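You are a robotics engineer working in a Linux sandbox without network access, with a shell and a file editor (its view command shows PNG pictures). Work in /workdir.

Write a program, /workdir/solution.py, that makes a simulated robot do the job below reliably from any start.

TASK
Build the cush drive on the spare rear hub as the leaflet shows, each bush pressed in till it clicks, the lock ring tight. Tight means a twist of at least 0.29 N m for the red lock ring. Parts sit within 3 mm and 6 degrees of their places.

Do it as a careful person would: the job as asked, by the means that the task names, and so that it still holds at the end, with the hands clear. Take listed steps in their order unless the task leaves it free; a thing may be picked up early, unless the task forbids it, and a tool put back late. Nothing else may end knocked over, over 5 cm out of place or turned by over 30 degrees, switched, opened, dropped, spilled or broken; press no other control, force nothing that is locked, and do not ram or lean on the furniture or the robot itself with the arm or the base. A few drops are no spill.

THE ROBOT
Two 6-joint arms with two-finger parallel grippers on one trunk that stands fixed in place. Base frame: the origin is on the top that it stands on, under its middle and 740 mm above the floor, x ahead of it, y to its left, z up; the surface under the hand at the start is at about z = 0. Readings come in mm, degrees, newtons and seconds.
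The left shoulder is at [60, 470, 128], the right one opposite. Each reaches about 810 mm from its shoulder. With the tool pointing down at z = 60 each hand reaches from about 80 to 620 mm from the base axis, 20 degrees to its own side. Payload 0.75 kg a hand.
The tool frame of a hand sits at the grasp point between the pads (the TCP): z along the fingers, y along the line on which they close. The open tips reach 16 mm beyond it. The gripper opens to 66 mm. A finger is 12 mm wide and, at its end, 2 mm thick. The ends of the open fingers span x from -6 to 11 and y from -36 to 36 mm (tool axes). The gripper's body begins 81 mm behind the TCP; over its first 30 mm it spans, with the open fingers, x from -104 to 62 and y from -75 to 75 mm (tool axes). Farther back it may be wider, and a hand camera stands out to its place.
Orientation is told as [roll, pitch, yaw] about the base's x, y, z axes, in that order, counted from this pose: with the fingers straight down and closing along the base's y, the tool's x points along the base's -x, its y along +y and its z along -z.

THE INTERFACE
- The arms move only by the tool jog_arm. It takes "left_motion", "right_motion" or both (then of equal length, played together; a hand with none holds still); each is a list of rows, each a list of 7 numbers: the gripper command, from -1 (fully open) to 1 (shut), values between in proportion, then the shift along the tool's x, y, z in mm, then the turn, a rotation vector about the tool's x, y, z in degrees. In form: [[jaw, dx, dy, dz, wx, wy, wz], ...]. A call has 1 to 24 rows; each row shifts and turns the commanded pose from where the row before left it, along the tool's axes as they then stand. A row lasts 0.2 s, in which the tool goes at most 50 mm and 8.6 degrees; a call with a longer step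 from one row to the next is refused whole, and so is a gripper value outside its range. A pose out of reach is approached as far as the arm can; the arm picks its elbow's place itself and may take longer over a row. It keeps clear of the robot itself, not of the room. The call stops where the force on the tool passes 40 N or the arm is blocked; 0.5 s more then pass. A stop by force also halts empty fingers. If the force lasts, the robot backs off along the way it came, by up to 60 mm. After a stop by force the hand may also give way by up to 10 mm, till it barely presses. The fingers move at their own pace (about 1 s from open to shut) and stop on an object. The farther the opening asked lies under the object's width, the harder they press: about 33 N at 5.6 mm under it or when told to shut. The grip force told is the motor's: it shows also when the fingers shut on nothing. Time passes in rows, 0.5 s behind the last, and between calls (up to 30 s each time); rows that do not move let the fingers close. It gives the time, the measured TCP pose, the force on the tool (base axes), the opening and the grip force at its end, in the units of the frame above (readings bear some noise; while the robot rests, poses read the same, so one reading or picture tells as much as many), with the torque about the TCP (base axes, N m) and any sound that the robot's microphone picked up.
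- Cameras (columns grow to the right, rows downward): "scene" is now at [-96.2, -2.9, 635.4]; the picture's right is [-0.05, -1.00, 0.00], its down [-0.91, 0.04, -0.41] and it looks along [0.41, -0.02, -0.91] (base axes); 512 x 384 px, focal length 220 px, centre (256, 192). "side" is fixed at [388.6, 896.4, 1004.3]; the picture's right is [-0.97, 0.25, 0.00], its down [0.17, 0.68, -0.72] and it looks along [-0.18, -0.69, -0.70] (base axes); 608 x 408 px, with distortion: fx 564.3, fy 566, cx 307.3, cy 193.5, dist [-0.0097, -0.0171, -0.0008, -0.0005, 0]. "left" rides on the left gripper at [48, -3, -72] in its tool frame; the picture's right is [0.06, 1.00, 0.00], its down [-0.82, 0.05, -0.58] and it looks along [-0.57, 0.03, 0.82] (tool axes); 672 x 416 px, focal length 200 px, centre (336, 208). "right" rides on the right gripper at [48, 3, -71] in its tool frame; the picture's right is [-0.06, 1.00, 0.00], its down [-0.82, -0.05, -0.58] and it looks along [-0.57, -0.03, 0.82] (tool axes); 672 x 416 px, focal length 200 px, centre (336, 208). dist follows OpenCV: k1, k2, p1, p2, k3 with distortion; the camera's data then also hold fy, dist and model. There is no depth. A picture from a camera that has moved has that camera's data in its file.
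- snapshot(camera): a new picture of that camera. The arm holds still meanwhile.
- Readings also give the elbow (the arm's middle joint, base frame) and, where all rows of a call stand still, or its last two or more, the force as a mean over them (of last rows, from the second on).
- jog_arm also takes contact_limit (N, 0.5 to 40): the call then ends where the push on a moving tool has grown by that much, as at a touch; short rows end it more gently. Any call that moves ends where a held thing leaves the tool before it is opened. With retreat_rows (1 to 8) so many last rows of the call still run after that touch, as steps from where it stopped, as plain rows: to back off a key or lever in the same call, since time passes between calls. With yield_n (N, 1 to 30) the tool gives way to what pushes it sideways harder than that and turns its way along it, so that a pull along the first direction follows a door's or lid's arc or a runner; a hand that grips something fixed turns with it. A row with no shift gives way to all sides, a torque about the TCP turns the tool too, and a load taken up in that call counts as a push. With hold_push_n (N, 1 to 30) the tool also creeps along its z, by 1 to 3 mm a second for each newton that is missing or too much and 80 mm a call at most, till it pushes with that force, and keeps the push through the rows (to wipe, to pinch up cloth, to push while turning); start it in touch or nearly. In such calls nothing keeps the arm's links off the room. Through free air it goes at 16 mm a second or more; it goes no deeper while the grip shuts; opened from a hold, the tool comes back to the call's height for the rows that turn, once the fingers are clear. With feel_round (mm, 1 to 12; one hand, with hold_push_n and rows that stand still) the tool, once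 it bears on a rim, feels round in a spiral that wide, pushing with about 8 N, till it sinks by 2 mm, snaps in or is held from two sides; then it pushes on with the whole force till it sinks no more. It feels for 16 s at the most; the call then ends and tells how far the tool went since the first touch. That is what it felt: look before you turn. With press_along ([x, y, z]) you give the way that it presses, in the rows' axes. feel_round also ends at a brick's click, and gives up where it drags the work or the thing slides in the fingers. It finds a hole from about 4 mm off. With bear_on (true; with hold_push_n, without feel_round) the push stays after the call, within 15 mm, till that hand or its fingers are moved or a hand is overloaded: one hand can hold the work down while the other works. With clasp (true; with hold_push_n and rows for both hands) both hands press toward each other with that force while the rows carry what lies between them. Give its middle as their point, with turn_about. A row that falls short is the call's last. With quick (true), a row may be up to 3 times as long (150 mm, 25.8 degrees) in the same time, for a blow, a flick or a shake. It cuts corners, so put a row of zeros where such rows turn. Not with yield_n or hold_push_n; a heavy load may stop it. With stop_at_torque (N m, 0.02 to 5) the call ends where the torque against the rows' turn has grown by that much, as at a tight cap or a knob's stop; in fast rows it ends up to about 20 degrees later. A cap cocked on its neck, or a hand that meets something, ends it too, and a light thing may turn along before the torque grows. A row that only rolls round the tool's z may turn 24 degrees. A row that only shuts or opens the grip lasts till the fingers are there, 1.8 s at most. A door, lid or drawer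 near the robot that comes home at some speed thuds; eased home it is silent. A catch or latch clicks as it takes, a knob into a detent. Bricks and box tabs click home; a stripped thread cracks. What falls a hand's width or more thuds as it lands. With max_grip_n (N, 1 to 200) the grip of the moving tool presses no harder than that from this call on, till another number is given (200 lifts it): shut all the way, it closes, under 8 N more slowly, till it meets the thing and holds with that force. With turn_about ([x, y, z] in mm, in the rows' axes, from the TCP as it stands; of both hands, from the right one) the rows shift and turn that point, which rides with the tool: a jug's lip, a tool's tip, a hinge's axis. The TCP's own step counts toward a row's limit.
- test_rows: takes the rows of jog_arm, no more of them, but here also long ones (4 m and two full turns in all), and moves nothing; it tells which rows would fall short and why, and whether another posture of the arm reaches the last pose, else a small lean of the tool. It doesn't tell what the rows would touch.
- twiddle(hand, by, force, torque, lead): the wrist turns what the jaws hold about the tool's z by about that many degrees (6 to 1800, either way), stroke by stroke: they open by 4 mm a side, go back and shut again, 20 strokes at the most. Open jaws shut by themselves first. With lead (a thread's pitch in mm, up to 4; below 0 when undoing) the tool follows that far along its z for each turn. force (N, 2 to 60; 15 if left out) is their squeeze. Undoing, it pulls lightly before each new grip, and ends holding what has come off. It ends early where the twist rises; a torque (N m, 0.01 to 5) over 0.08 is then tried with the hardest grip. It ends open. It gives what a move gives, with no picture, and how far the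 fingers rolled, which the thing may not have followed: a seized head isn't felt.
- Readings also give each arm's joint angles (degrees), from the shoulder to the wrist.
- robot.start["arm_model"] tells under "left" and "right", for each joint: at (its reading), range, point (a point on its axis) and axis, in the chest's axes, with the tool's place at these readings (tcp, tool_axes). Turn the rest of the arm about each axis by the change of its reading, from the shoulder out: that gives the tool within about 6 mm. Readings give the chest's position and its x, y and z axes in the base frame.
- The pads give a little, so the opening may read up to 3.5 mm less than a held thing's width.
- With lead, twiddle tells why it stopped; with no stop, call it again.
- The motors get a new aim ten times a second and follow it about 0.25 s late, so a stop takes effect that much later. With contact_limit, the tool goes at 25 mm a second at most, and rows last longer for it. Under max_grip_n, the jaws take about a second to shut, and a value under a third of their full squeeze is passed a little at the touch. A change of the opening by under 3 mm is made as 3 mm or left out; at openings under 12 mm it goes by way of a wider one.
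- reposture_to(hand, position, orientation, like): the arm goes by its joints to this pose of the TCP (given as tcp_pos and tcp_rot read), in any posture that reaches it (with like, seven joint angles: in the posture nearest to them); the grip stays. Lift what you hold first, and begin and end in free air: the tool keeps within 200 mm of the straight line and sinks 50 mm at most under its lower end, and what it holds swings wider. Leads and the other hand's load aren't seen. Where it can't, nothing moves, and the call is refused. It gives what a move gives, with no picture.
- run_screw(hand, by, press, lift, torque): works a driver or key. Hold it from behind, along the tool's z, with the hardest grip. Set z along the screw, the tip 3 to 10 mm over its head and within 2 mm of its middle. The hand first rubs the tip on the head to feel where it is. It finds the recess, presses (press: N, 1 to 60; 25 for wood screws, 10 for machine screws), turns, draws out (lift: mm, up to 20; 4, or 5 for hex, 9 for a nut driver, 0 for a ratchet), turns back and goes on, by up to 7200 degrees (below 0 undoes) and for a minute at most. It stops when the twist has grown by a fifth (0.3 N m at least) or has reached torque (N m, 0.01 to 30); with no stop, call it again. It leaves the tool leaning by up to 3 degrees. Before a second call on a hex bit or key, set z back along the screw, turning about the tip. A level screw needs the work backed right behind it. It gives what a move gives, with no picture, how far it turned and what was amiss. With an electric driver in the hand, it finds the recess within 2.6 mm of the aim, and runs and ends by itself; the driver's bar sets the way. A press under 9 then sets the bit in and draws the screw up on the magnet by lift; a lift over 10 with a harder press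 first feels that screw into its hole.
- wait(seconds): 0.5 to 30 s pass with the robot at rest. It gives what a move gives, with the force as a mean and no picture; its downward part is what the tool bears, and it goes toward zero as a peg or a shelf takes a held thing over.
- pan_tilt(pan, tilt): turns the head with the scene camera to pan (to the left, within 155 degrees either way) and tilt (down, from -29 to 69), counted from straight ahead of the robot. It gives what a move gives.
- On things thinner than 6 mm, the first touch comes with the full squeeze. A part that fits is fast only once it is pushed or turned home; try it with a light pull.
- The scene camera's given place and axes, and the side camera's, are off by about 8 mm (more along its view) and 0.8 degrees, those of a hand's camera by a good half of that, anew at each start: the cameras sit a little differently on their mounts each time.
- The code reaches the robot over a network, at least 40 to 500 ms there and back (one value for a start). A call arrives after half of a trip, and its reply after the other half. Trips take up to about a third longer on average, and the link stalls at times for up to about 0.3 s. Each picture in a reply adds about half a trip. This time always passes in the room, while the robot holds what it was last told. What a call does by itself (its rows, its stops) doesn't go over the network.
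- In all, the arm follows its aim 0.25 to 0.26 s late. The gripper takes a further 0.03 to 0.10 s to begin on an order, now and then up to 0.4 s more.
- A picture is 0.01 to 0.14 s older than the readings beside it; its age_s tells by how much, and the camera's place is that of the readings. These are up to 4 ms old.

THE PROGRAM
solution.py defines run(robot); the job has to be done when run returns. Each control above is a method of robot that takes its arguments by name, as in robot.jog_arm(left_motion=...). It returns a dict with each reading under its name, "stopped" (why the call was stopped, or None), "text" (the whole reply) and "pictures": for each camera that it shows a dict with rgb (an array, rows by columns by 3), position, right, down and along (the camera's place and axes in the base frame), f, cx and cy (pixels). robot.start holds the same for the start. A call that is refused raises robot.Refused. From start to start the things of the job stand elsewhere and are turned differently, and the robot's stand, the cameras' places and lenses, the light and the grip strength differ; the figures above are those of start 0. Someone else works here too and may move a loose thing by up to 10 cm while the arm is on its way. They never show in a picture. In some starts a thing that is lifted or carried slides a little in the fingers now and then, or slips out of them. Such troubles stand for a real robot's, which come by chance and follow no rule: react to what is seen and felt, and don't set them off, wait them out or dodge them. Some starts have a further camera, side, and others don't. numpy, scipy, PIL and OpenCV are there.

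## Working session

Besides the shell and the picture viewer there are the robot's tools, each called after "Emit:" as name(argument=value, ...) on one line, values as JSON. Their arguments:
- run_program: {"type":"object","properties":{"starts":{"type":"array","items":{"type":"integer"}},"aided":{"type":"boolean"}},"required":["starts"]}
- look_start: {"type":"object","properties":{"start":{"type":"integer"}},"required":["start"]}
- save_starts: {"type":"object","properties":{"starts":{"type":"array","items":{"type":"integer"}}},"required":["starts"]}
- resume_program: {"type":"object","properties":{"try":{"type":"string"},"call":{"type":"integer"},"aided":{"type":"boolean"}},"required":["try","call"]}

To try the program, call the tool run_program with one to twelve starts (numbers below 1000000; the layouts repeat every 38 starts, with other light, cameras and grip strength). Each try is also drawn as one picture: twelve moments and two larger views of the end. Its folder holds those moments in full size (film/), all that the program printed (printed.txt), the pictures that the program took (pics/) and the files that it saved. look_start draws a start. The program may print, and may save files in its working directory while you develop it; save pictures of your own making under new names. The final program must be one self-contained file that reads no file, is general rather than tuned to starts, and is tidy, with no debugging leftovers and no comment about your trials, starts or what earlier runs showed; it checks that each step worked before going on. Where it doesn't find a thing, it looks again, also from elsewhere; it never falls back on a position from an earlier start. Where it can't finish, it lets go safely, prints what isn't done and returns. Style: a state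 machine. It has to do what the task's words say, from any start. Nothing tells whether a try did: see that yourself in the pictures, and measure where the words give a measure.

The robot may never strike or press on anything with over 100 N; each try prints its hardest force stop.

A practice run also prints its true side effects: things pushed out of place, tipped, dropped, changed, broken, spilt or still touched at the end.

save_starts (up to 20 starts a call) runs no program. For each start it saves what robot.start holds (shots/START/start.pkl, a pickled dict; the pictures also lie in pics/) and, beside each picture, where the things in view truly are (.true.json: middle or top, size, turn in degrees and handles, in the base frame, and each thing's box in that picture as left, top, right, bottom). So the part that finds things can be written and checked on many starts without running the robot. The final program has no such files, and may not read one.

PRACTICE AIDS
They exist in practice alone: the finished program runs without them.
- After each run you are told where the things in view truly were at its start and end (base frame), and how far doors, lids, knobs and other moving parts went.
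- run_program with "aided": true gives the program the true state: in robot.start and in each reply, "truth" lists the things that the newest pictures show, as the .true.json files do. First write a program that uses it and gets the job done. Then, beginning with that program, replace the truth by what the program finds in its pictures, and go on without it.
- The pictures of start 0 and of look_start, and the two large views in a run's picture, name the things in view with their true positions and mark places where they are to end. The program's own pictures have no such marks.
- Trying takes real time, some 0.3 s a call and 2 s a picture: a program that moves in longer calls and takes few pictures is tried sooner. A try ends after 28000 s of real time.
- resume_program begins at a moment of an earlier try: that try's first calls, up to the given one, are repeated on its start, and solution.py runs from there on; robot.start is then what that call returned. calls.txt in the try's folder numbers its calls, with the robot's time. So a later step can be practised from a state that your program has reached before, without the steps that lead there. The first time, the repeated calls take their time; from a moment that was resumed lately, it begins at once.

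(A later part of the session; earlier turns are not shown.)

```bash
cd /workdir && cat src/d_room.py src/e_survey.py
```

```text
# ---------------------------------------------------------------- keeping clear

ENTRY_LEAN = 12.0


def slab(xs, ys, z, pad):
    """Points (x, y, z, pad) that cover a rectangle across the tool."""
    x, y = np.meshgrid(*[np.linspace(low, high, 1 + math.ceil((high - low) / 14)) for low, high in (xs, ys)])
    return np.stack([x.ravel(), y.ravel(), np.full(x.size, z), np.full(x.size, pad)], 1)


HAND_BODY = np.concatenate([slab((-38, 25), (-77, 77), -75, 5), slab((25, 62), (-14, 14), -70, 6),
                            slab((-120, -45), (-35, 35), -99, 5), slab((-120, -115), (-35, 35), -138, 5),
                            [(0, 0, z, 50) for z in (-150, -180, -210)]])
FINGER_BODY = np.concatenate([slab(xs, (0, thickness), z, 0) for z, xs, thickness in (
    (16, (-2, 9), 3), (8, (-4, 11), 6), (0, (-7, 13), 10), (-9, (-10, 16), 14), (-18, (-14, 20), 18),
    (-31, (-21, 25), 23), (-45, (-28, 30), 27), (-60, (-26, 26), 28))])


def hand_points(opening):
    finger = FINGER_BODY + [0, opening / 2, 0, 0]
    return np.concatenate([HAND_BODY, finger, finger * [1, -1, 1, 1]])


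def load_points(kind, hold):
    """Points round the underside of a part that lies at `hold` in the tool's frame."""
    circles = [arc((0, 0, 0), radius, 6 + int(radius / 2), 0).points for radius in np.arange(kind.radius, 0, -16)]
    points = apply(hold, np.concatenate(circles + [np.zeros((1, 3))]))
    return np.column_stack([points, np.zeros(len(points))])


class Room:
    """What stands on the bench: upright columns (x, y, radius, top), boxes and the leaflet."""

    ROBOT = [(0, 0, 53, 34), (0, 0, 47, 54), (0, 0, 35, 100)] \
        + [(*shoulder(side)[:2], radius, top) for side in SIGN for radius, top in ((102, 20), (79, 175))]
    MAST = (-15, 0, 33, 700)
    # In the axes of the hub's stand: the cans, and as (x, y, half length, half width, top) its plate and the pans.
    CANS = [(370, 480, 40, 216), (370, -480, 40, 216), (250, -486, 47, 68)]
    BOXES = np.array([(0, 0, 85, 85, 8), (195, 480, 244, 77, 21), (195, -480, 244, 77, 21)], float)

    def __init__(self, hub, leaflet, parts):
        self.bench, self.leaflet = at_height(hub, 0), leaflet
        fixed = [(0, 0, 76, HUB_TOP - 4), (0, 0, AXLE_RADIUS, AXLE_TOP)] + self.CANS
        self.columns = np.array([self.MAST] + self.ROBOT
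                                + [(*apply(self.bench, (x, y, 0))[:2], radius, top) for x, y, radius, top in fixed]
                                + [column for part in parts for column in part.columns()], float)

    def clearance(self, tool, body):
        points, pads = apply(tool, body[:, :3]), body[:, 3]
        if (points[:, 2] - pads).min() < 0:
            return 0.0
        near = self.columns[np.hypot(*(self.columns[:, :2] - tool[:2, 3]).T) < self.columns[:, 2] + 260]
        aside = np.hypot(points[:, :1] - near[:, 0], points[:, 1:2] - near[:, 1]) - near[:, 2]
        to_columns = np.maximum(aside, points[:, 2:] - near[:, 3]).min(axis=1, initial=99.0)
        aside = (np.abs(apply(inverse(self.bench), points)[:, None, :2] - self.BOXES[:, :2]) - self.BOXES[:, 2:4]).max(axis=2)
        to_boxes = np.maximum(aside, points[:, 2:] - self.BOXES[:, 4]).min(axis=1)
        x, y, z = apply(inverse(self.leaflet), points).T
        to_leaflet = np.maximum(LEAFLET_SLOPE * z - x, np.abs(y) - LEAFLET_HALF_WIDTH - 10)
        return float((np.minimum.reduce([to_columns, to_boxes, to_leaflet]) - pads).min())

    def solids(self, margin):
        """Sets of points whose convex hulls cover what stands here."""
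        for column in self.columns[1:]:
            yield np.concatenate(rims(column, column[2] + margin, np.linspace(0, column[3], 2 + int(column[3] / 40))))
        yield np.concatenate([rims((-0.19 * height, 0), 30 + margin, [height])[0] for height in range(0, 401, 50)])
        for x, y, length, width, top in self.BOXES:
            yield apply(self.bench, grid(1, 0.25, (0, 1)) * (length + margin, width + margin, top) + (x, y, 0))
        sheet = grid(1, 0.25, np.linspace(0, 1, 8)) * (50 + margin, LEAFLET_HALF_WIDTH + 3 * margin, 280) + (50, 0, 0)
        yield apply(self.leaflet, sheet + sheet[:, 2:] * (LEAFLET_SLOPE, 0, 0))

    def places(self, step):
        """Places all over the bench's top."""
        x, y = np.meshgrid(np.arange(-335, 400, step), np.arange(-410, 410, step))
        places = np.column_stack([x.ravel(), y.ravel(), np.zeros(x.size)])
        return apply(self.bench, places)

    def on_top(self, places):
        """The places, each lifted onto what stands there."""
        bearing = self.columns[self.columns[:, 2] > AXLE_RADIUS]
        on_columns = np.hypot(places[:, :1] - bearing[:, 0], places[:, 1:2] - bearing[:, 1]) < bearing[:, 2]
        on_boxes = (np.abs(apply(inverse(self.bench), places)[:, None, :2] - self.BOXES[:, :2]) < self.BOXES[:, 2:4]).all(axis=2)
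        tops = np.column_stack([on_columns * bearing[:, 3], on_boxes * self.BOXES[:, 4]]).max(axis=1)
        return np.column_stack([places[:, :2], tops])


class Part:
    def __init__(self, kind, frame):
        self.kind, self.frame = kind, frame

    @property
    def place(self):
        return self.frame[:3, 3]

    @property
    def middle(self):
        return apply(self.frame, UP * self.kind.height / 2)

    def covers(self, place):
        return flat_distance(self.place, place) < self.kind.radius + 8

    def columns(self):
        slope = math.sin(math.radians(lean(self.frame)))
        return [(*self.middle[:2], radius, apply(self.frame, UP * top)[2] + radius * slope) for radius, top in self.kind.steps]


def strain(arm, room, tools, body):
    """How awkward some poses are for an arm; infinite if one is out of reach or touches something."""
    angles = np.array([arm.q_for(tool) for tool in tools])
    if np.any(angles < JOINT_LOW) or np.any(angles > JOINT_HIGH) or arm.is_barred(tools[0]):
        return math.inf
    gap = room.clearance(tools[0], body)
    if gap < 1:
        return math.inf
    stretch = max(0, 55 - angles[:, 2].min())
    return (0.12 * max(0, 14 - gap) ** 2 + 0.015 * stretch ** 2 + 0.01 * abs(angles[0, 5]) + 0.03 * abs(angles[0, 3])
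            + 30 * abs(tools[0][2, 1]))


def eased(kind, frame, grip):
    """A part's frame on the bench, leant or laid so that a hand that holds it from the side keeps off the top."""
    slant = 180 - lean(grip)
    if slant <= 38 or frame[2, 3] > 0:
        return frame
    angle = slant - 38 if slant < 79 else 90
    return frame @ pose(UP * kind.radius * math.sin(math.radians(angle)), rot(angle * toward(heading(grip[:, 2]) + 90)))


def leant(seat, grip, angle, depth=0.0, back=0.0):
    """The tool's pose that leans a bush to the camera, its low edge `depth` below and `back` from the pocket's rim."""
    way, rim = toward(heading((seat @ grip)[:, 0])), at_height(seat, HUB_TOP)
    edge = rim[:3, 3] + BUSH.radius * way
    return pose(edge - back * way - depth * UP, rot(angle * np.cross(UP, way))) @ pose(-edge) @ rim @ grip


def fingertips_on(seat, tool):
    """The tool's pose, turned like `tool`, that sets the fingertips on a seated bush."""
    yaw = heading(-tool[:, 0])
    tilt = math.degrees(math.asin(tool[:3, 2] @ toward(yaw)))
    return hand_pose(seat[:3, 3] + UP * (BUSH.height + 1), yaw, tilt) @ pose([-4, 0, -FINGER_TIP])


def best_placing(arm, room, kind, grip, seats):
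    """The easiest of some seats, and of the turns that the part allows there: (strain, the part's frame)."""
    body, options = hand_points(kind.release), []
    for seat in seats:
        for turn in range(0, 360, kind.period or 15):
            frame = eased(kind, seat @ spin(turn), grip)
            tool = frame @ grip
            cost = strain(arm, room, [tool, raised(tool, kind.hover - kind.seat)], body)
            if kind is BUSH and seat[2, 3] > 0 and cost < math.inf:
                axle_in_view = 1 - tool[:2, 0] @ seat[:2, 0]
                cost += 2 * axle_in_view + min(strain(arm, room, [leant(frame, grip, ENTRY_LEAN)], body), 25)
            options.append((cost, frame))
    return min(options, key=lambda option: option[0])


def plan_grasp(arms, room, part, seats):
    """The easiest way to take a part to one of its seats: (strain, arm, tool pose in the part's frame)."""
    kind, best = part.kind, (math.inf, None, None)
    for tilt_cost, grips in kind.grips(part.frame):
        for arm in arms:
            if tilt_cost >= best[0]:
                continue
            body = hand_points(kind.opening)
            picks = [(tilt_cost + strain(arm, room, [part.frame @ grip, raised(part.frame @ grip, 15)], body), grip)
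                     for grip in grips]
            for cost, grip in sorted(picks, key=lambda pick: pick[0])[:4 if kind.period else 1]:
                if cost < best[0]:
                    cost += best_placing(arm, room, kind, grip, seats)[0]
                    best = min(best, (cost, arm, grip), key=lambda plan: plan[0])
    return best


def plan_way(arm, room, goal, body):
    """Poses that take the hand up, across and down to the goal: the lowest way that keeps clear."""
    start, options = arm.tool, []
    lowest = max(start[2, 3], goal[2, 3])
    between = shoulder(arm.side) + 300 * toward(heading(goal[:3, 3] - shoulder(arm.side)) / 2)
    for height in np.arange(lowest, max(lowest + 1, 250), 25):
        ends = [at_height(start, height), at_height(goal, height)]
        swings = [rot_z(heading(between - shoulder(arm.side)) - heading(end[:3, 3] - shoulder(arm.side))) for end in ends]
        turning = [pose([*between[:2], height], swing @ end[:3, :3]) for swing, end in zip(swings, ends)]
        for way in (ends, [ends[0], *turning, ends[1]]):
            angles = [arm.q_near(tool) for tool in way]
            route = [q for pair in zip(angles, angles[1:]) for q in arm.between(*pair, 20)]
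            gaps = [room.clearance(arm.true_tool(q, arm.errors), body) for q in angles[:1] + route]
            if min(gaps) >= min(18, gaps[0] - 1, gaps[-1] - 1) and min(gaps) > 6:
                return way + [goal]
            options.append((min(gaps), way + [goal]))
    return max(options, key=lambda option: option[0])[1]
# ---------------------------------------------------------------- finding the loose parts

def ramp(values, low, high):
    return np.clip((values - low) / (high - low), 0, 1)


class Survey:
    """Searches one picture for loose parts, the large ones first."""

    FAINT = 0.33

    def __init__(self, view, room):
        self.view, self.room, self.behind_fingers = copy.copy(view), room, view.hidden
        for solid in room.solids(3 + view.eye[2] / 100):
            self.view.hide_solid(solid)
        self.reach = 1.2 * view.eye[2] + 40
        places = room.places(3.0)
        self.places = places[np.hypot(*(places - view.eye).T[:2]) < self.reach]
        pixels = view.project(places[::7])
        colours = nearest(view.colour, pixels[self.view.shows(pixels)])
        greys = colours[colours.min(axis=1) > 0.65 * colours.max(axis=1)]
        balanced = view.colour / (np.median(greys, axis=0) if len(greys) > 20 else 128)
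        self.hue, self.saturation, self.value = cv2.split(cv2.cvtColor(np.float32(balanced), cv2.COLOR_RGB2HSV))

    def likeness(self, kind):
        """How much each pixel looks like the kind's core."""
        if kind.hues is None:
            return ramp(self.value, *kind.darkness) * ramp(self.saturation * self.value, 0.2, 0.1)
        low, high = kind.hues
        beside = np.abs(wrap(self.hue - (low + high) / 2)) - (high - low) / 2
        return ramp(beside, 3, 0) * ramp(self.saturation, 0.15, 0.4) * ramp(self.value, 0.12, 0.25)

    def shown(self, kind, place):
        return self.view.shows(self.view.project(place + np.concatenate([kind.core, kind.halo[-1]]))).mean()

    def scores(self, kind, likeness, places):
        inner = self.view.project(places[:, None] + kind.core)
        outer = self.view.project(places[:, None, None] + kind.halo)
        shown, clear = self.view.shows(inner), self.view.shows(outer).all(axis=1)
        filled = (nearest(likeness, inner) * shown).sum(axis=1) / np.maximum(shown.sum(axis=1), 0.6 * len(kind.core))
        spilt = np.where(clear, nearest(likeness, outer).min(axis=1), 0.0 if kind.hues else 0.7).mean(axis=1)
        return filled - spilt

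    def spot(self, kind, places):
        """Yields (frame, score) of what looks like the kind at some places, the best first."""
        likeness = self.likeness(kind)
        probes = self.view.project(places[:, None] + kind.core[::5])
        places = places[(nearest(likeness, probes) * self.view.shows(probes)).mean(axis=1) > 0.2]
        for _ in range(7):
            scores = self.scores(kind, likeness, places) if len(places) else np.zeros(0)
            places, scores = places[scores > self.FAINT], scores[scores > self.FAINT]
            if not len(places):
                return
            near = np.hypot(*(places - places[scores.argmax()]).T[:2]) < (12 if kind is FLANGE else 1.6 * kind.radius)
            frame, score = pose(places[near & (scores > scores.max() - 0.06)].mean(axis=0)), scores.max()
            if kind is FLANGE:
                frames = [frame @ spin(turn) for turn in range(0, 72, 6)]
                frame, score = slide_model(self.view, [self.value / 0.15], kind.outline, frames, grid(4, 2), 1.5, 1.0)
            yield frame, score
            places = places[~near]

    def hide(self, part):
        for column in part.columns():
            self.view.hide_solid(np.concatenate(rims(column, column[2] + 1, (part.place[2], column[3]))))

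    def hunches(self, kind, known):
        """What might be a part that has fallen over or onto something, as (score, part)."""
        self.view.hidden = self.behind_fingers
        for part in known:
            if part.kind is kind:
                self.hide(part)
        places = self.room.on_top(self.places)
        places = places[(places[:, 2] < AXLE_TOP) & (apply(inverse(self.room.leaflet), places)[:, 0] < 0)]
        return [(score, Part(kind, frame)) for frame, score in self.spot(kind, places)]

    def update(self, parts, certain=None):
        """Brings a list of loose parts up to date; the one that is `certain` stays as it is."""
        for kind in (SPROCKET, RING, BUSH, SPACER, FLANGE, COLLAR):
            unseen = [part for part in parts if part.kind is kind]
            for frame, score in self.spot(kind, self.places + UP * kind.foot):
                place = frame[:3, 3]
                shown = self.shown(kind, place) if score > kind.least_score else 0
                known = min(unseen, key=lambda part: flat_distance(part.place, place), default=None)
                if known and flat_distance(known.place, place) < 22 + kind.radius / 3:
                    unseen.remove(known)
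                    if known is not certain and shown > 0.85:
                        known.frame = frame
                elif shown > 0.65 and (kind.hues or not any(part.covers(place) for part in parts)):
                    parts.append(Part(kind, frame))
                else:
                    continue
                self.hide(Part(kind, frame))
            for part in unseen:
                in_reach = flat_distance(part.place, self.view.eye) < self.reach - 20
                if part is not certain and in_reach and self.shown(kind, part.place) > 0.85:
                    parts.remove(part)
```

```bash
cd /workdir && sed -n 1,300p src/f_job.py
```

```text
# ---------------------------------------------------------------- the job

ORDER = [BUSH] * 5 + [SPACER, FLANGE, SPROCKET, RING, COLLAR]
SPROCKET_REST = Kind("sprocket rest", 55.0, SPROCKET.foot, GREY)
GOOD_SHARE = 0.55
FAIR_SHARE = 0.39
LEAST_MATCHES = 24
MOST_VISITS = 30
TIGHT_TWIST = 0.5
THREAD_TURN = 800.0
RING_HOME = SPROCKET.seat + SPROCKET.height
LOG = lambda *words: None  #DBG


class Dropped(Exception):
    """The part has left the fingers."""


class Bumped(Exception):
    """A move through free air was stopped."""


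class Stuck(Exception):
    """The job cannot go on."""


class Job:
    """The state machine: each state is a method that returns the next one."""

    def __init__(self, robot):
        self.link, self.refused = Link(robot), robot.Refused
        self.arms = {side: Arm(self.link, side) for side in SIGN}
        self.hub = self.leaflet = self.first_view = None
        self.head_error = np.eye(4)
        self.loose, self.built, self.fixtures, self.mistaken = [], [], [], []
        self.presses, self.unheard = {}, 0
        self.tight, self.turned = False, 0.0
        self.arm = self.part = self.grip = self.hold = self.seat = None
        self.seats, self.aside = [], False
        self.visits = {}

    def run(self):
        state = self.find_hub
        while state:
            try:
                key = state.__name__, len(self.built)
                self.visits[key] = self.visits.get(key, 0) + 1
                LOG("==", *key, "t=%.0f" % self.link.reply["clock"])  #DBG
                if self.visits[key] > MOST_VISITS:
                    raise Stuck("the step '%s' keeps failing" % state.__name__)
                state = state()
            except Dropped:
                state = self.recover
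            except Bumped:
                state = self.back_off
            except (Stuck, self.refused) as trouble:
                return self.give_up(trouble)

    # -- what the states share

    def visit(self, state):
        return self.visits.get((state.__name__, len(self.built)), 0)

    def room(self, *extra):
        parts = [part for part in self.loose + self.built + self.fixtures if part is not self.part]
        return Room(self.hub, self.leaflet, parts + list(extra))

    def free_seats(self, kind):
        seat = at_height(self.hub, kind.seat)
        if kind is not BUSH:
            return [seat]
        pockets = [seat @ spin(turn) @ pose([PITCH_RADIUS, 0, 0]) for turn in range(0, 360, 72)]
        return [pocket for pocket in pockets if not any(part.covers(pocket[:3, 3]) for part in self.built)]

    def free_spots(self, kind):
        """Places on the bench with much room round them."""
        room, body = self.room(), load_points(kind, np.eye(4))
        spots = [pose(place) for place in room.places(40.0)
                 if 130 < place[0] < 400 and flat_distance(place, self.hub[:3, 3]) > 170]
        halves = [[spot for spot in spots if spot[1, 3] * sign > 0] for sign in (-1, 1)]
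        return [spot for half in halves for spot in sorted(half, key=lambda spot: -room.clearance(raised(spot, 1), body))[:2]]

    def survey(self, view, certain=None):
        Survey(view, Room(self.hub, self.leaflet, self.built + self.fixtures)).update(self.loose, certain)
        self.loose = [part for part in self.loose if part is certain or not self.is_mistaken(part)]
        LOG("map", *["%s(%.0f,%.0f)" % (p.kind.name.split()[-1][:3], *p.place[:2]) for p in self.loose])  #DBG

    def is_mistaken(self, part):
        return any(other.kind is part.kind and flat_distance(other.place, part.place) < 18 for other in self.mistaken)

    def missing(self):
        """Whether a part of the kind that comes next has still to be found."""
        kinds = ORDER[len(self.built):]
        return sum(part.kind is kinds[0] for part in self.loose) < kinds.count(kinds[0])

    def scene(self):
        view = View(self.link.picture("scene"))
        view.frame = view.frame @ self.head_error
        return view

    def look_at(self, part):
        """The working hand's view, without what the axle and a pocket would hide of a part."""
        view = self.arm.look()
        if flat_distance(part.place, self.hub[:3, 3]) < HUB_RADIUS:
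            view.floor = HUB_TOP - 3
            foot = min(part.place[2] + part.kind.height, AXLE_TOP)
            view.hide_solid(np.concatenate(rims(self.hub[:3, 3], AXLE_RADIUS + 1, (foot, AXLE_TOP))))
        return view

    def views_round(self, part):
        """Yields views of a part from three sides."""
        arm, room, body = self.nearest_arm(part.place), self.room(part), hand_points(OPEN_WIDTH)
        self.use(arm)
        arm.jaw = -1.0
        for turn in np.roll((0, 110, -110), self.visit(self.examine) - 1):
            tool = hand_pose(part.middle, heading(part.place - shoulder(arm.side)) + turn)
            tools = [within_reach(arm.side, raised(tool, part.kind.radius + height)) for height in range(45, 200, 15)]
            self.go(next((tool for tool in tools if room.clearance(tool, body) > 15), tools[-1]))
            yield self.look_at(part)

    def is_home(self, view):
        kind, home = (BUSH_END, at_height(self.seat, HUB_TOP)) if self.part.kind is BUSH else (self.part.kind, self.seat)
        fit = fit_part(view, kind, home, [1, 1, 3, 1, 1, 2], (4, 3, 2))
        gap = fit.frame[:3, 3] - home[:3, 3]
        LOG("sits", self.part.kind.name, gap, "lean %.1f" % lean(fit.frame), "share %.2f" % fit.share, fit.count)  #DBG
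        return fit.share > FAIR_SHARE and math.hypot(*gap[:2]) < 4 and abs(gap[2]) < 5 and lean(fit.frame) < 6

    def clicks_due(self):
        return sum(part.kind is BUSH for part in self.built) - self.link.clicks - self.unheard

    def nearest_arm(self, place):
        return min(self.arms.values(), key=lambda arm: flat_distance(shoulder(arm.side), place))

    def holding(self):
        return self.hold is not None and self.arm.width > 0.6 * self.part.kind.span(self.grip)

    def held_height(self):
        return (self.arm.tool @ self.hold)[2, 3]

    def move(self, *tools, touching=False, **options):
        reply = self.arm.move(*tools, touching=touching, **options)
        LOG("mv", "z%.1f" % (self.held_height() if self.hold is not None else self.arm.tool[2, 3]), self.arm.tool[:3, 3] - tools[-1][:3, 3], self.arm.force, "w%.1f" % self.arm.width)  #DBG
        if self.hold is not None and not self.holding():
            raise Dropped
        if reply["stopped"] and not touching:
            raise Bumped

    def go(self, goal):
        """Takes the hand, and what it holds, over everything to a pose."""
        body = hand_points(max(self.arm.width, OPEN_WIDTH * (1 - self.arm.jaw) / 2))
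        if self.hold is not None:
            body = np.concatenate([body, load_points(self.part.kind, self.hold)])
        room = self.room(self.part) if self.part in self.loose + self.built else self.room()
        self.move(*plan_way(self.arm, room, goal, body))

    def settle(self, goal):
        """Comes down to a pose, once more if friction leaves the hand beside it."""
        for attempt in range(3):
            self.move(*[raised(goal, height) for height in ((18, 7, 0) if attempt else (7, 0))])
            if flat_distance(self.arm.tool[:3, 3], goal[:3, 3]) < 1.2:
                break

    def park(self, arm):
        self.arm, arm.jaw = arm, -1.0
        place = hand_pose([280, -420 * SIGN[arm.side], 250], 0)
        if self.leaflet is None:
            self.move(place)
        elif np.linalg.norm(arm.tool[:3, 3] - place[:3, 3]) > 40:
            self.go(place)

    def use(self, arm):
        """Clears the bench for one arm, or for the head's view."""
        for other in sorted(self.arms.values(), key=lambda other: other is not self.arm):
            if other is not arm:
                self.park(other)
        self.arm = arm

    def let_go(self, opening):
        """Opens the fingers and lifts them clear of the part."""
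        self.hold = None
        self.arm.relax()
        self.arm.set_jaw(jaw_for(opening), max_grip_n=200)
        self.move(raised(self.arm.tool, 30))

    # -- getting to know the bench

    def find_hub(self):
        self.use(None)
        for pan, tilt in ((0, 64), (15, 58), (-15, 58), (0, 48)):
            self.link.call("pan_tilt", pan=pan, tilt=tilt)
            self.first_view = self.scene()
            self.hub, match = spot_hub(self.first_view)
            if match > HUB_MATCH:
                self.leaflet = spot_leaflet(self.first_view, self.hub)
                return self.calibrate
        raise Stuck("the hub is not to be seen")

    def calibrate(self):
        calibration, views = Calibration(self.arms, self.hub), []
        for arm in self.arms.values():
            self.use(arm)
            outward, found = heading(self.hub[:3, 3] - shoulder(arm.side)), 0
            for turn, back, height, tilt in ((0, 20, 200, 0), (-70, 0, 195, 0), (-140, 0, 200, 0), (0, 150, 130, 20),
                                             (70, 0, 195, 0), (140, 0, 200, 0), (35, 20, 215, 0), (-35, 20, 215, 0)):
                if found == 6:
                    break
                tool = hand_pose([*(calibration.hub[:3, 3] - back * toward(outward + turn))[:2], height], outward + turn, tilt)
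                tools = [shifted(tool, -nearer * toward(outward)) for nearer in range(0, 200, 5)]
                tool = next(filter(arm.reaches, tools), tools[-1])
                self.move(at_height(arm.tool, max(arm.tool[2, 3], 195)), at_height(tool, max(height, 195)), tool)
                view = arm.look()
                views.append((arm, view))
                fit = fit_hub(view, calibration.hub, 15 if found else 36)
                if fit.share > 0.5:
                    calibration.add(arm, view, fit)
                    found += 1
            LOG("cal", arm.side, found, calibration.worst, arm.errors)  #DBG
            if found < 4 or calibration.worst > 8:
                arm.errors = np.zeros(len(Arm.SPREAD))
                return self.find_hub
        self.hub = calibration.hub
        LOG(("cal", {side: arm.errors for side, arm in self.arms.items()}, self.hub))  #DBG
        self.head_error = pose(rotation=aim_at_hub(self.first_view, self.hub))
        self.first_view.frame = self.first_view.frame @ self.head_error
        self.leaflet = spot_leaflet(self.first_view, self.hub)
        self.survey(self.first_view)
        for arm, view in views:
            view.frame = arm.true_camera(view.told, arm.errors)
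            self.survey(view)
        return self.choose

    def tour(self):
        """Yields views of the whole bench: the head's, then each hand's from several places."""
        self.use(None)
        yield self.scene()
        for x, y in ((0, 30), (130, 110), (-130, 110), (0, 250), (170, 280), (-230, 250)):
            for side, sign in SIGN.items():
                self.use(self.arms[side])
                place = apply(at_height(self.hub, 190), (x, -sign * y, 0))
                self.go(within_reach(side, hand_pose(place, heading(place - shoulder(side)))))
                yield self.arm.look()

    def search(self):
        """Looks for the next part where it might stand and, failing that, where it might have fallen."""
        kind, hunches, self.part = ORDER[len(self.built)], [], None
        for view in self.tour():
            self.survey(view)
            if not self.missing():
                return self.choose
            hunches += Survey(view, self.room()).hunches(kind, self.loose + self.built)
        hunches = [(score, part) for score, part in hunches if not self.is_mistaken(part)
                   and not any(other.kind is kind and other.covers(part.place) for other in self.loose + self.built)]
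        LOG("hunches", *["%.2f(%.0f,%.0f,%.0f)" % (s, *p.place) for s, p in sorted(hunches, key=lambda h: -h[0])[:6]])  #DBG
        if not hunches:
            if not self.mistaken:
                raise Stuck("a part is not to be found")
            self.mistaken = []
            return self.search
        self.part = max(hunches, key=lambda hunch: hunch[0])[1]
        self.loose.append(self.part)
        return self.examine

    # -- taking a part

    def choose(self):
        """Picks the next part, and the arm and grip for it."""
        if len(self.built) == len(ORDER):
            return self.finish
        kind = ORDER[len(self.built)]
        parts = [part for part in self.loose if part.kind is kind]
        if self.missing():
            return self.search
        if kind is SPROCKET:
            mounted = Part(SPROCKET, self.free_seats(SPROCKET)[0])
            for self.part in [part for part in self.loose if part.kind in (RING, COLLAR)]:
                if (flat_distance(self.part.place, mounted.place) < 165
                        and plan_grasp(self.arms.values(), self.room(mounted), self.part, self.free_seats(self.part.kind))[0] > 30):
                    return self.plan(aside=True)
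        self.part = max(parts, key=lambda part: abs(part.place[1])) if kind is BUSH else parts[-1]
        return self.plan(aside=False)

    def plan(self, aside):
        """Plans to take the part to its seat or, where that cannot be done at once, to a freer spot."""
        aside = aside or (lean(self.part.frame) > 1 and self.part.kind is not SPROCKET)
        self.aside, self.seats = aside, (self.free_spots if aside else self.free_seats)(self.part.kind)
        plans = [(*plan_grasp(self.arms.values(), self.room(), Part(self.part.kind, frame), self.seats), frame)
                 for frame in self.part.kind.same_frames(self.part.frame)]
        cost, arm, self.grip, self.part.frame = min(plans, key=lambda plan: plan[0])
        LOG("plan", self.part.kind.name, self.part.place, "aside" * aside, "cost %.1f" % cost, arm and (arm.side, round(180 - lean(self.grip))))  #DBG
        if arm is None:
            return self.make_room if aside else self.plan(aside=True)
        self.use(arm)
        return self.locate

    def make_room(self):
        """Looks closer at a part that cannot be gripped; if that does not help, moves its nearest neighbour."""
        if self.visit(self.make_room) % 2:
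            return self.examine
        gaps = {part: flat_distance(part.place, self.part.place) - part.kind.radius
                for part in self.loose if part is not self.part and part.kind is not SPROCKET}
```

```bash
cd /workdir && sed -n 300,600p src/f_job.py
```

```text
                for part in self.loose if part is not self.part and part.kind is not SPROCKET}
        if min(gaps.values(), default=math.inf) > 70 or self.visit(self.make_room) > 6:
            raise Stuck("the %s cannot be gripped where it lies" % self.part.kind.name)
        self.part = min(gaps, key=gaps.get)
        return self.plan(aside=True)

    def locate(self):
        """Looks at the part from close by."""
        arm, part, kind = self.arm, self.part, self.part.kind
        arm.jaw = -1.0
        if kind is SPROCKET:
            outward = heading(part.place - shoulder(arm.side))
            self.go(hand_pose([*(part.place + 15 * toward(outward))[:2], 120], outward))
        else:
            self.go(raised(part.frame @ self.grip, 60 if kind is FLANGE else 62 + kind.depth - kind.height))
        view = self.look_at(part)
        fit = find_near(view, kind, part.frame, 20)
        LOG("found", fit.frame[:3, 3], fit.frame[:3, 3] - part.place, "share %.2f" % fit.share, fit.count)  #DBG
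        if fit.share > FAIR_SHARE:
            part.frame = fit.frame
            self.survey(view, certain=part)
            return self.grasp
        self.survey(view)
        return self.examine if part in self.loose else self.choose

    def examine(self):
        """Looks from several sides at a part that does not lie as expected."""
        part = self.part
        for view in self.views_round(part):
            fit = find_tumbled(view, part.kind, part.frame)
            LOG("tumbled", fit.frame[:3, 3], "lean %.0f" % lean(fit.frame), "share %.2f" % fit.share, fit.count)  #DBG
            if fit.share > GOOD_SHARE and fit.count >= LEAST_MATCHES:
                part.frame = fit.frame
                self.survey(view, certain=part)
                return self.plan(aside=False)
        self.loose.remove(part)
        self.mistaken.append(part)
        return self.choose

    def grasp(self):
        arm, part, kind = self.arm, self.part, self.part.kind
        self.grip = plan_grasp([arm], self.room(), part, self.seats)[2]
        if self.grip is None:
            return self.choose
        arm.jaw = jaw_for(kind.opening)
        if kind.period or angle_between(arm.tool, part.frame @ self.grip) > 20:
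            self.go(raised(part.frame @ self.grip, kind.depth + 28))
        self.settle(raised(part.frame @ self.grip, kind.depth + 10))
        fit = find_near(self.look_at(part), kind, part.frame, 2)
        LOG("again", fit.frame[:3, 3] - part.place, "share %.2f" % fit.share, fit.count)  #DBG
        if fit.share < FAIR_SHARE:
            return self.locate
        part.frame, tool = fit.frame, fit.frame @ self.grip
        self.move(raised(tool, 5), tool)
        if not alike(arm.tool, tool, 11, 8):
            arm.barred.append(tool)
            self.let_go(kind.opening)
            return self.choose
        return self.lift

    def lift(self):
        """Shuts the fingers and lifts the part, if they hold it as planned."""
        arm, part, kind = self.arm, self.part, self.part.kind
        arm.relax()
        arm.set_jaw(SHUT, max_grip_n=kind.force)
        LOG("grip w", arm.width, arm.tool[:3, 3] - (part.frame @ self.grip)[:3, 3], arm.force)  #DBG
        depth_will_do = -4 < arm.tool[2, 3] - (part.frame @ self.grip)[2, 3] < 2.8 or self.visit(self.lift) > 2
        if not (depth_will_do and -10 < arm.width - kind.span(self.grip) < 3):
            self.let_go(kind.opening)
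            return self.locate
        self.hold = inverse(arm.tool) @ part.frame
        if kind is not SPROCKET:
            self.hold[1, 3] -= apply(self.hold, UP * kind.height / 2)[1]
        elif not self.fixtures:
            self.fixtures.append(Part(SPROCKET_REST, at_height(part.frame, 0)))
        self.loose.remove(part)
        self.move(raised(arm.tool, 25))
        self.check_hold(trust=True)
        return self.carry

    def check_hold(self, trust):
        """Sees how the part lies in the fingers; small changes count only where the picture is to be trusted."""
        view, kind = self.arm.look(), self.part.kind
        fit = fit_held(view, kind, self.hold, kind.held_spread, kind.squash)
        free = find_held(view, kind, self.hold)
        for name, f in (("held", fit), ("free", free)):  #DBG
            LOG(name, f.frame[:3, 3] - self.hold[:3, 3], rotvec(f.frame[:3, :3] @ self.hold[:3, :3].T), "share %.2f" % f.share, f.count)  #DBG
        if free.count > 1.2 * fit.count + 3 and not alike(free.frame, fit.frame, 2, 4):
            self.hold = free.frame
            LOG("SLID")  #DBG
        elif trust or not alike(fit.frame, self.hold, 1, 2.5):
            self.hold = fit.frame

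    # -- putting it on

    def carry(self):
        kind = self.part.kind
        cost, self.seat = best_placing(self.arm, self.room(), kind, inverse(self.hold), self.seats)
        LOG("seat", self.seat[:3, 3], "cost %.1f" % cost)  #DBG
        if cost == math.inf:
            if not (self.aside or kind is SPROCKET or alike(inverse(self.hold), self.grip, 4, 8)):
                return self.take_back
            self.seat = best_placing(self.arm, self.room(), kind, self.grip, self.seats)[1]
        if self.aside:
            return self.set_down
        self.go(self.tool_at(kind.hover + (0 if kind is BUSH else 20)))
        self.check_hold(trust=kind is SPROCKET)
        return self.enter_pocket if kind is BUSH else self.lower

    def tool_at(self, height):
        """The tool's pose that holds the part's underside at a height over its seat."""
        return at_height(self.seat, height) @ inverse(self.hold)

    def take_back(self):
        """Takes a part that will not go on back to the bench, to grip it anew."""
        self.check_hold(trust=False)
        self.aside, self.seats = True, self.free_spots(self.part.kind)
        return self.carry

    def set_down(self):
        kind, height = self.part.kind, self.seat[2, 3]
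        self.go(self.tool_at(height + 20))
        self.move(self.tool_at(height + 8), self.tool_at(height - 3), touching=True, step=12)
        self.part.frame = at_rest(kind, self.seat) if lean(self.seat) > FALLEN else upright(at_height(self.seat, 0))
        self.loose.append(self.part)
        self.let_go(kind.opening)
        return self.choose

    def enter_pocket(self):
        """Dips the bush's edge into the pocket at a lean, lays it against the rim and sets it upright."""
        grip = inverse(self.hold)
        way = toward(heading((self.seat @ grip)[:, 0]))

        def steer(angle, depth, back):
            self.move(leant(self.seat, grip, angle, depth, back), touching=depth > 0, step=5 if depth > 0 else 35)
            short = leant(self.seat, grip, angle)[:3, 3] - self.arm.tool[:3, 3]
            return short[2], short @ way

        angle = next((angle for angle in (ENTRY_LEAN, 8, 4) if self.arm.reaches(leant(self.seat, grip, angle))), 0)
        for _ in range(4):
            for aim in (-14, -5, 4.5):
                depth, back = steer(angle, aim, angle / 6)
            LOG("dip", angle, self.arm.tool[:3, 3] - leant(self.seat, grip, angle)[:3, 3], self.arm.force, self.arm.width)  #DBG
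            if depth > (1.8 if back > 0.8 else 3.5):
                break
        for share, aim, back in ((0.92, 4.2, -2), (0.5, 5.2, -1.8), (0.17, 8.2, -0.8), (0, 11, -0.4)):
            depth = steer(share * angle, aim, back)[0]
        return self.press_in if depth > 7 or self.visit(self.enter_pocket) % 3 != 1 else self.withdraw

    def press_in(self):
        self.arm.feel_down(10, 3)
        LOG("felt", (self.arm.tool @ self.hold)[:3, 3] - self.seat[:3, 3], self.arm.force, self.arm.width, self.clicks_due() < 0)  #DBG
        if self.clicks_due() >= 0 and self.held_height() > BUSH.seat + 3.7:
            return self.withdraw
        self.presses[self.part] = self.arm, fingertips_on(self.seat, self.arm.tool)
        self.let_go(BUSH.release)
        return self.inspect

    def withdraw(self):
        """Draws back a bush that sticks, to enter it again or to grip it anew."""
        before = self.hold
        self.move(raised(self.arm.tool, 12), self.tool_at(BUSH.hover + 5))
        self.check_hold(trust=True)
        return self.carry if self.visit(self.withdraw) % 3 and alike(before, self.hold, 4, 9) else self.take_back

    def press_home(self):
        """Presses on the bushes with the fingertips, the newest first, till each has clicked and stayed home."""
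        bushes = [part for part in self.built[::-1] if part.kind is BUSH]
        turns, done = bushes[:1] + 2 * bushes + bushes[:1], self.visit(self.press_home) - 1
        if done >= len(turns):
            self.unheard += self.clicks_due()
        if self.clicks_due() <= 0:
            return self.choose
        arm, tool = self.presses[turns[done]]
        most = min(34 + 3 * turns[:done].count(turns[done]), 39)
        self.use(arm)
        arm.jaw = jaw_for(BUSH.release)
        self.go(raised(tool, 14))
        arm.set_jaw(jaw_for(19))
        self.move(raised(tool, 6), tool, touching=True)
        for _ in range(10):
            stopped = arm.nudge(-4 * UP)["stopped"]
            LOG("thumb", arm.tool[:3, 3] - tool[:3, 3], arm.force)  #DBG
            if stopped or self.clicks_due() <= 0 or arm.force[2] > most:
                break
        self.let_go(BUSH.release)
        return self.press_home

    def lower(self):
        """Lowers a part over the axle, feeling for the way wherever it is held up."""
        arm, kind = self.arm, self.part.kind
        self.seat = self.seat @ spin((0, 2, -2)[(self.visit(self.lower) - 1) % 3])
        self.settle(self.tool_at(kind.hover))
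        for catch in kind.catches:
            for height in (catch + 16, catch + 6):
                if height < self.held_height() - 4:
                    self.move(self.tool_at(height), touching=True, step=12)
            for height in (catch - 6, catch - 11):
                if self.held_height() > catch - 3:
                    self.move(self.tool_at(height), touching=True, step=6)
            if self.held_height() > catch - 3:
                arm.feel_down(8, 4)
                LOG("felt", (self.arm.tool @ self.hold)[:3, 3] - self.seat[:3, 3], self.arm.force, self.arm.width)  #DBG
            if self.held_height() > catch - 3:
                self.move(self.tool_at(kind.hover))
                return self.take_back if self.visit(self.lower) % 3 == 0 and kind is not SPROCKET else self.carry
        for height in (kind.seat + 8, kind.seat - 2, kind.seat - 7):
            if self.held_height() > max(height + 3, kind.seat + 0.8):
                self.move(self.tool_at(height), touching=True, step=12)
        self.let_go(kind.release)
        return self.inspect

    def inspect(self):
        """Sees whether the part sits in its place, from other sides too if need be."""
        part, kind = self.part, self.part.kind
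        self.arm.jaw, part.frame = -1.0, self.seat
        self.loose.append(part)
        self.move(raised(self.arm.tool, 30 if kind.period else 10))
        if not (self.is_home(self.look_at(part)) or any(map(self.is_home, self.views_round(part)))):
            return self.examine
        self.loose.remove(part)
        self.built.append(part)
        return {BUSH: self.press_home, SPACER: self.press_home, RING: self.tighten}.get(kind, self.choose)

    def tighten(self):
        """Runs the lock ring down with a light grip, then turns it tight with a hard one."""
        arm = self.nearest_arm(self.hub[:3, 3])
        self.use(arm)
        tool = hand_pose([*self.hub[:2, 3], 127], heading(self.hub[:3, 3] - shoulder(arm.side)) + 140)
        arm.jaw = -1.0
        self.go(raised(tool, 40))
        self.move(raised(tool, 14))
        self.settle(tool)
        for _ in range(8):
            arm.set_jaw(SHUT, max_grip_n=10)
            start = arm.q[5]
            stopped = arm.roll(276, 12, stop_at_torque=0.2)["stopped"]
            turned = abs(arm.q[5] - start)
            self.turned += turned
            LOG("stroke", "%.0f" % turned, arm.tool[:3, 3] - tool[:3, 3], arm.force, arm.twist, arm.width)  #DBG
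            arm.set_jaw(-1.0)
            arm.roll(-max(turned, 1), 23)
            if stopped:
                break
        arm.set_jaw(SHUT, max_grip_n=200)
        for _ in range(24):
            arm.roll(1.5, 1.5, rest=2)
            LOG("twist", "%.1f" % arm.q[5], arm.tool[:3, 3] - tool[:3, 3], arm.force, arm.twist, arm.width)  #DBG
            if arm.twist > TIGHT_TWIST:
                self.tight = abs(arm.width - RING.width) < 5
                break
        arm.set_jaw(-1.0)
        arm.aim = arm.q
        self.move(raised(arm.tool, 35))
        home = at_height(self.hub, RING_HOME)
        fit = fit_part(self.look_at(self.part), RING, home, [1, 1, 3, 1, 1, 0], (4, 3, 2))
        LOG("ring", fit.frame[:3, 3] - self.hub[:3, 3] * [1, 1, 0], "share %.2f" % fit.share)  #DBG
        if self.tight and self.turned < THREAD_TURN and not alike(fit.frame, home, 3, 4):
            self.tight = False
            raise Stuck("the lock ring binds before it is down")
        return self.choose if self.tight else self.tighten

    # -- troubles, and the end

    def recover(self):
        self.let_go(OPEN_WIDTH)
        return self.search

    def back_off(self):
        self.arm.move(raised(self.arm.tool, 25))
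        return self.carry if self.holding() else self.recover

    def finish(self):
        self.use(None)
        unclicked = ORDER.count(BUSH) - self.link.clicks
        print("Not done: %d of the bushes did not click home." % unclicked if unclicked > 0 else "The cush drive is built.")

    def give_up(self, trouble):
        """Sets down what is held, takes the hands away and tells what is left to do."""
        left = [kind.name for kind in ORDER[len(self.built):]] + ([] if self.tight else ["tightening the lock ring"])
        print("Stopped: %s. Not done: %s." % (trouble, ", ".join(left)))
        with contextlib.suppress(Dropped, Bumped, self.refused):
            if self.holding():
                self.aside, self.seats = True, self.free_spots(self.part.kind)
                self.carry()
                self.set_down()
        with contextlib.suppress(Bumped, self.refused):
            self.hold = None
            self.use(None)


def run(robot):
    Job(robot).run()
```

```bash
cd /workdir && cat lg ev gz; ls runs | tail -15; ./lg 048_start64 | grep -n -A40 "== tighten" | cut -c1-170 | head -70
```

```text
#!/bin/bash
cat /workdir/runs/$1/log.txt | sed 's/  */ /g; s/\[ /[/g; s/ \]/]/g'
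#!/usr/bin/env python3
import re,sys,glob
for f in sorted(glob.glob('/workdir/runs/%s*/log.txt'%sys.argv[1]),key=lambda f:(len(f),f)):
    T=open(f).read();L=T.split('\n');o=[]
    for l in L:
        m=re.match(r'\[(\d+)\] (?:== )?(search|examine|take_back|recover|back_off|INJECT|SLID|find_hub)( \d+)?',l)
        if m and m.group(1)!='0': o.append('%s%s@%s'%(m.group(2)[:6],(m.group(3) or '').strip(),m.group(1)))
        if ' aside ' in l: o.append('aside@'+l.split()[0])
        if 'left the tool' in l: o.append('LEFT'+l.split()[0])
        m=re.search(r'heard: ([^|]*)',l)
        if m and m.group(1).strip()!='snap': o.append(m.group(1).strip()+l.split()[0])
    tw=re.findall(r'\] twist .*\] (\S+) \S+',T);rz=re.findall(r'\] ring \[.*?(\S+) *\]',T)
    print(f.split('/')[3][9:],'snaps',len(re.findall('heard:[^|\n]*snap',T)),'press',len(re.findall(r'mv [^\n]*\n(?:[^\n]*>>[^\n]*\n)?[^\n]*thumb',T)),'lower',T.count('== lower'),'twist',*tw[-3:],'z',*rz,'turn',sum(map(int,re.findall(r'stroke (\d+)',T))),*o,'CRASH'*('Traceback' in T))
#!/usr/bin/env python3
import re,glob,sys,collections,numpy as np
S=collections.defaultdict(list)
for f in glob.glob('/workdir/runs/%s*/log.txt'%sys.argv[1]):
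    for l in open(f):
        m=re.search(r'\] plan ([a-z ]+?) \[',l)
        if m: k=m.group(1)
        m=re.search(r'grip w \S+ \[(.*?)\]',l)
        if m: S[k].append(float(m.group(1).split()[2]))
for k,v in S.items(): print(k,len(v),'%.1f+-%.1f'%(np.mean(v),np.std(v)),sorted(v)[:2],sorted(v)[-2:])
046_start59
047_start52
047_start55
048_start60
048_start61
048_start62
048_start63
048_start64
048_start65
048_start76
048_start77
048_start78
048_start79
048_start80
048_start81
386:[408] == tighten 9 t=577
387-[411] mv z168.7 [-0.32 -0.96 1.68] [6.2 -10.7 3.3] w66.0
388-[412] mv z142.1 [-1.19 0.85 1.14] [1.5 -2.5 3.2] w66.0
389-[414] mv z126.2 [0.81 0.25 -0.84] [1.6 -2.5 2.9] w66.0
390-[416] stroke 276 [0.49 -0.04 -6.12] [1.5 -2.5 2.2] 0.04 55.2
391-[420] stroke 275 [0.39 0.16 -6.8] [-1.4 2.4 -0.1] 0.04 55.7
392-[424] stroke 276 [0.59 0.07 -7.01] [-0.9 1.3 0.8] 0.06 55.7
393-[428] stroke 275 [0.49 0.07 -7.1] [-3.9 5.3 -0.1] 0.08 55.7
394-[432] >> stopped in row 23 (left hand): the torque grew by the amount asked
395-[432] stroke 275 [0.38 0.06 -6.99] [-2.4 5.4 -2.4] -0.05 55.7
396-[436] twist 140.3 [-0.51 0.05 -6.8] [-0.7 1.2 0.3] 0.06 55.0
397-[437] twist 139.9 [-0.51 0.05 -6.8] [-1.9 1.4 -0.8] 0.38 55.0
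398-[438] twist 138.5 [-0.41 0.05 -6.8] [-2.1 1.6 -1.4] 0.43 55.0
399-[439] twist 137.6 [-0.41 0.05 -6.79] [-2.6 0.2 -0.3] 0.56 55.0
400-[441] mv z161.2 [-0.15 0.21 6.] [0.2 1. -4.9] w66.0
401-[442] ring [-0.34 -0.49 103.46] share 0.65
402-[442] == choose 9 t=656
403-[442] plan black collar [114.47 -58.82 0.] cost 6.2 ('left', 0)
404-[442] == locate 9 t=656
405-[445] mv z79.8 [1.79 -0.1 1.76] [-0.1 -3.4 2.2] w66.0
406-[446] found [109.77 -61.64 -1.54] [-4.7 -2.82 -1.54] share 0.71 50
407-[446] map col(110,-62)
408-[446] == grasp 9 t=664
409-[448] mv z42.6 [-0.88 0.08 -1.88] [0. -2.8 3.4] w44.0
410-[449] again [-0.27 0.05 -0.26] share 0.73 51
411-[451] mv z26.6 [1.05 0.73 2.43] [0.9 -13.7 -0.3] w44.0
412-[451] == lift 9 t=669
413-[453] grip w 24.2 [1.94 0.75 1.92] [-0.2 -6.4 0.1]
414-[454] mv z23.1 [0.37 1.39 -0.1] [-0.5 2.5 -4.2] w24.2
415-[455] held [0.17 -0.19 0.11] [0.15 -0.61 -0.] share 0.89 51
416-[455] free [0.13 -0.19 0.26] [0.17 -0.53 -0.] share 0.88 50
417-[455] == carry 9 t=673
418-[455] seat [282.45 52.02 119.5] cost 3.2
419-[458] mv z167.5 [-0.93 0.15 -4.01] [-2.5 5.9 -3.3] w24.2
420-[459] held [-0.09 0.09 0.09] [-0.2 -0.29 -0.] share 0.88 51
421-[459] free [-0.18 0.08 0.26] [-0.24 -0.27 -0.] share 0.90 52
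422-[459] == lower 9 t=679
423-[461] mv z151.8 [0.07 -0.55 0.33] [1.3 -1.9 4.3] w24.2
424-[462] mv z134.6 [0.35 -0.47 -1.95] [0.9 -2.5 3.3] w24.2
425-[463] mv z128.1 [-0.27 0.36 0.63] [5.1 -10.6 3.3] w24.2
426-[464] mv z118.5 [0.03 -0.4 0.96] [-0.5 0.6 5.3] w24.2
```

```bash
cd /workdir && ./lg 048_start79 | grep -n "==" | cut -c1-60 | head -60 | paste - - - 
```

```text
1:[0] == find_hub 0 t=0	4:[4] == calibrate 0 t=7	21:[55] == choose 0 t=72
24:[59] == locate 0 t=84	28:[63] == grasp 0 t=89	32:[68] == lift 0 t=92
37:[72] == carry 0 t=95	42:[78] == enter_pocket 0 t=103	51:[85] == press_in 0 t=110
55:[89] == inspect 0 t=118	58:[91] == press_home 1 t=119	59:[91] == choose 1 t=119
61:[91] == locate 1 t=119	65:[95] == grasp 1 t=124	69:[100] == lift 1 t=128
74:[104] == carry 1 t=131	79:[110] == enter_pocket 1 t=140	88:[117] == press_in 1 t=147
92:[121] == inspect 1 t=158	95:[123] == press_home 2 t=159	96:[123] == choose 2 t=159
98:[123] == locate 2 t=159	102:[127] == grasp 2 t=163	106:[132] == lift 2 t=167
111:[136] == carry 2 t=170	116:[140] == enter_pocket 2 t=176	125:[147] == press_in 2 t=182
129:[151] == inspect 2 t=204	132:[153] == press_home 3 t=206	141:[166] == press_home 3 t=219
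142:[166] == choose 3 t=219	144:[166] == locate 3 t=219	148:[170] == examine 3 t=224
153:[174] == locate 3 t=227	157:[178] == examine 3 t=231	162:[182] == locate 3 t=237
166:[186] == grasp 3 t=241	171:[194] == lift 3 t=251	176:[198] == carry 3 t=254
178:[198] == set_down 3 t=254	182:[206] == choose 3 t=265	184:[206] == locate 3 t=265
188:[210] == grasp 3 t=268	192:[215] == lift 3 t=272	197:[219] == carry 3 t=275
202:[225] == enter_pocket 3 t=286	223:[241] == press_in 3 t=301	227:[245] == inspect 3 t=320
230:[247] == press_home 4 t=320	231:[247] == choose 4 t=320	234:[251] == locate 4 t=329
238:[255] == grasp 4 t=336	242:[260] == lift 4 t=341	245:[265] == locate 4 t=346
249:[269] == grasp 4 t=348	253:[274] == lift 4 t=352	258:[278] == carry 4 t=356
263:[282] == enter_pocket 4 t=361	272:[289] == press_in 4 t=367	276:[294] == inspect 4 t=389
```

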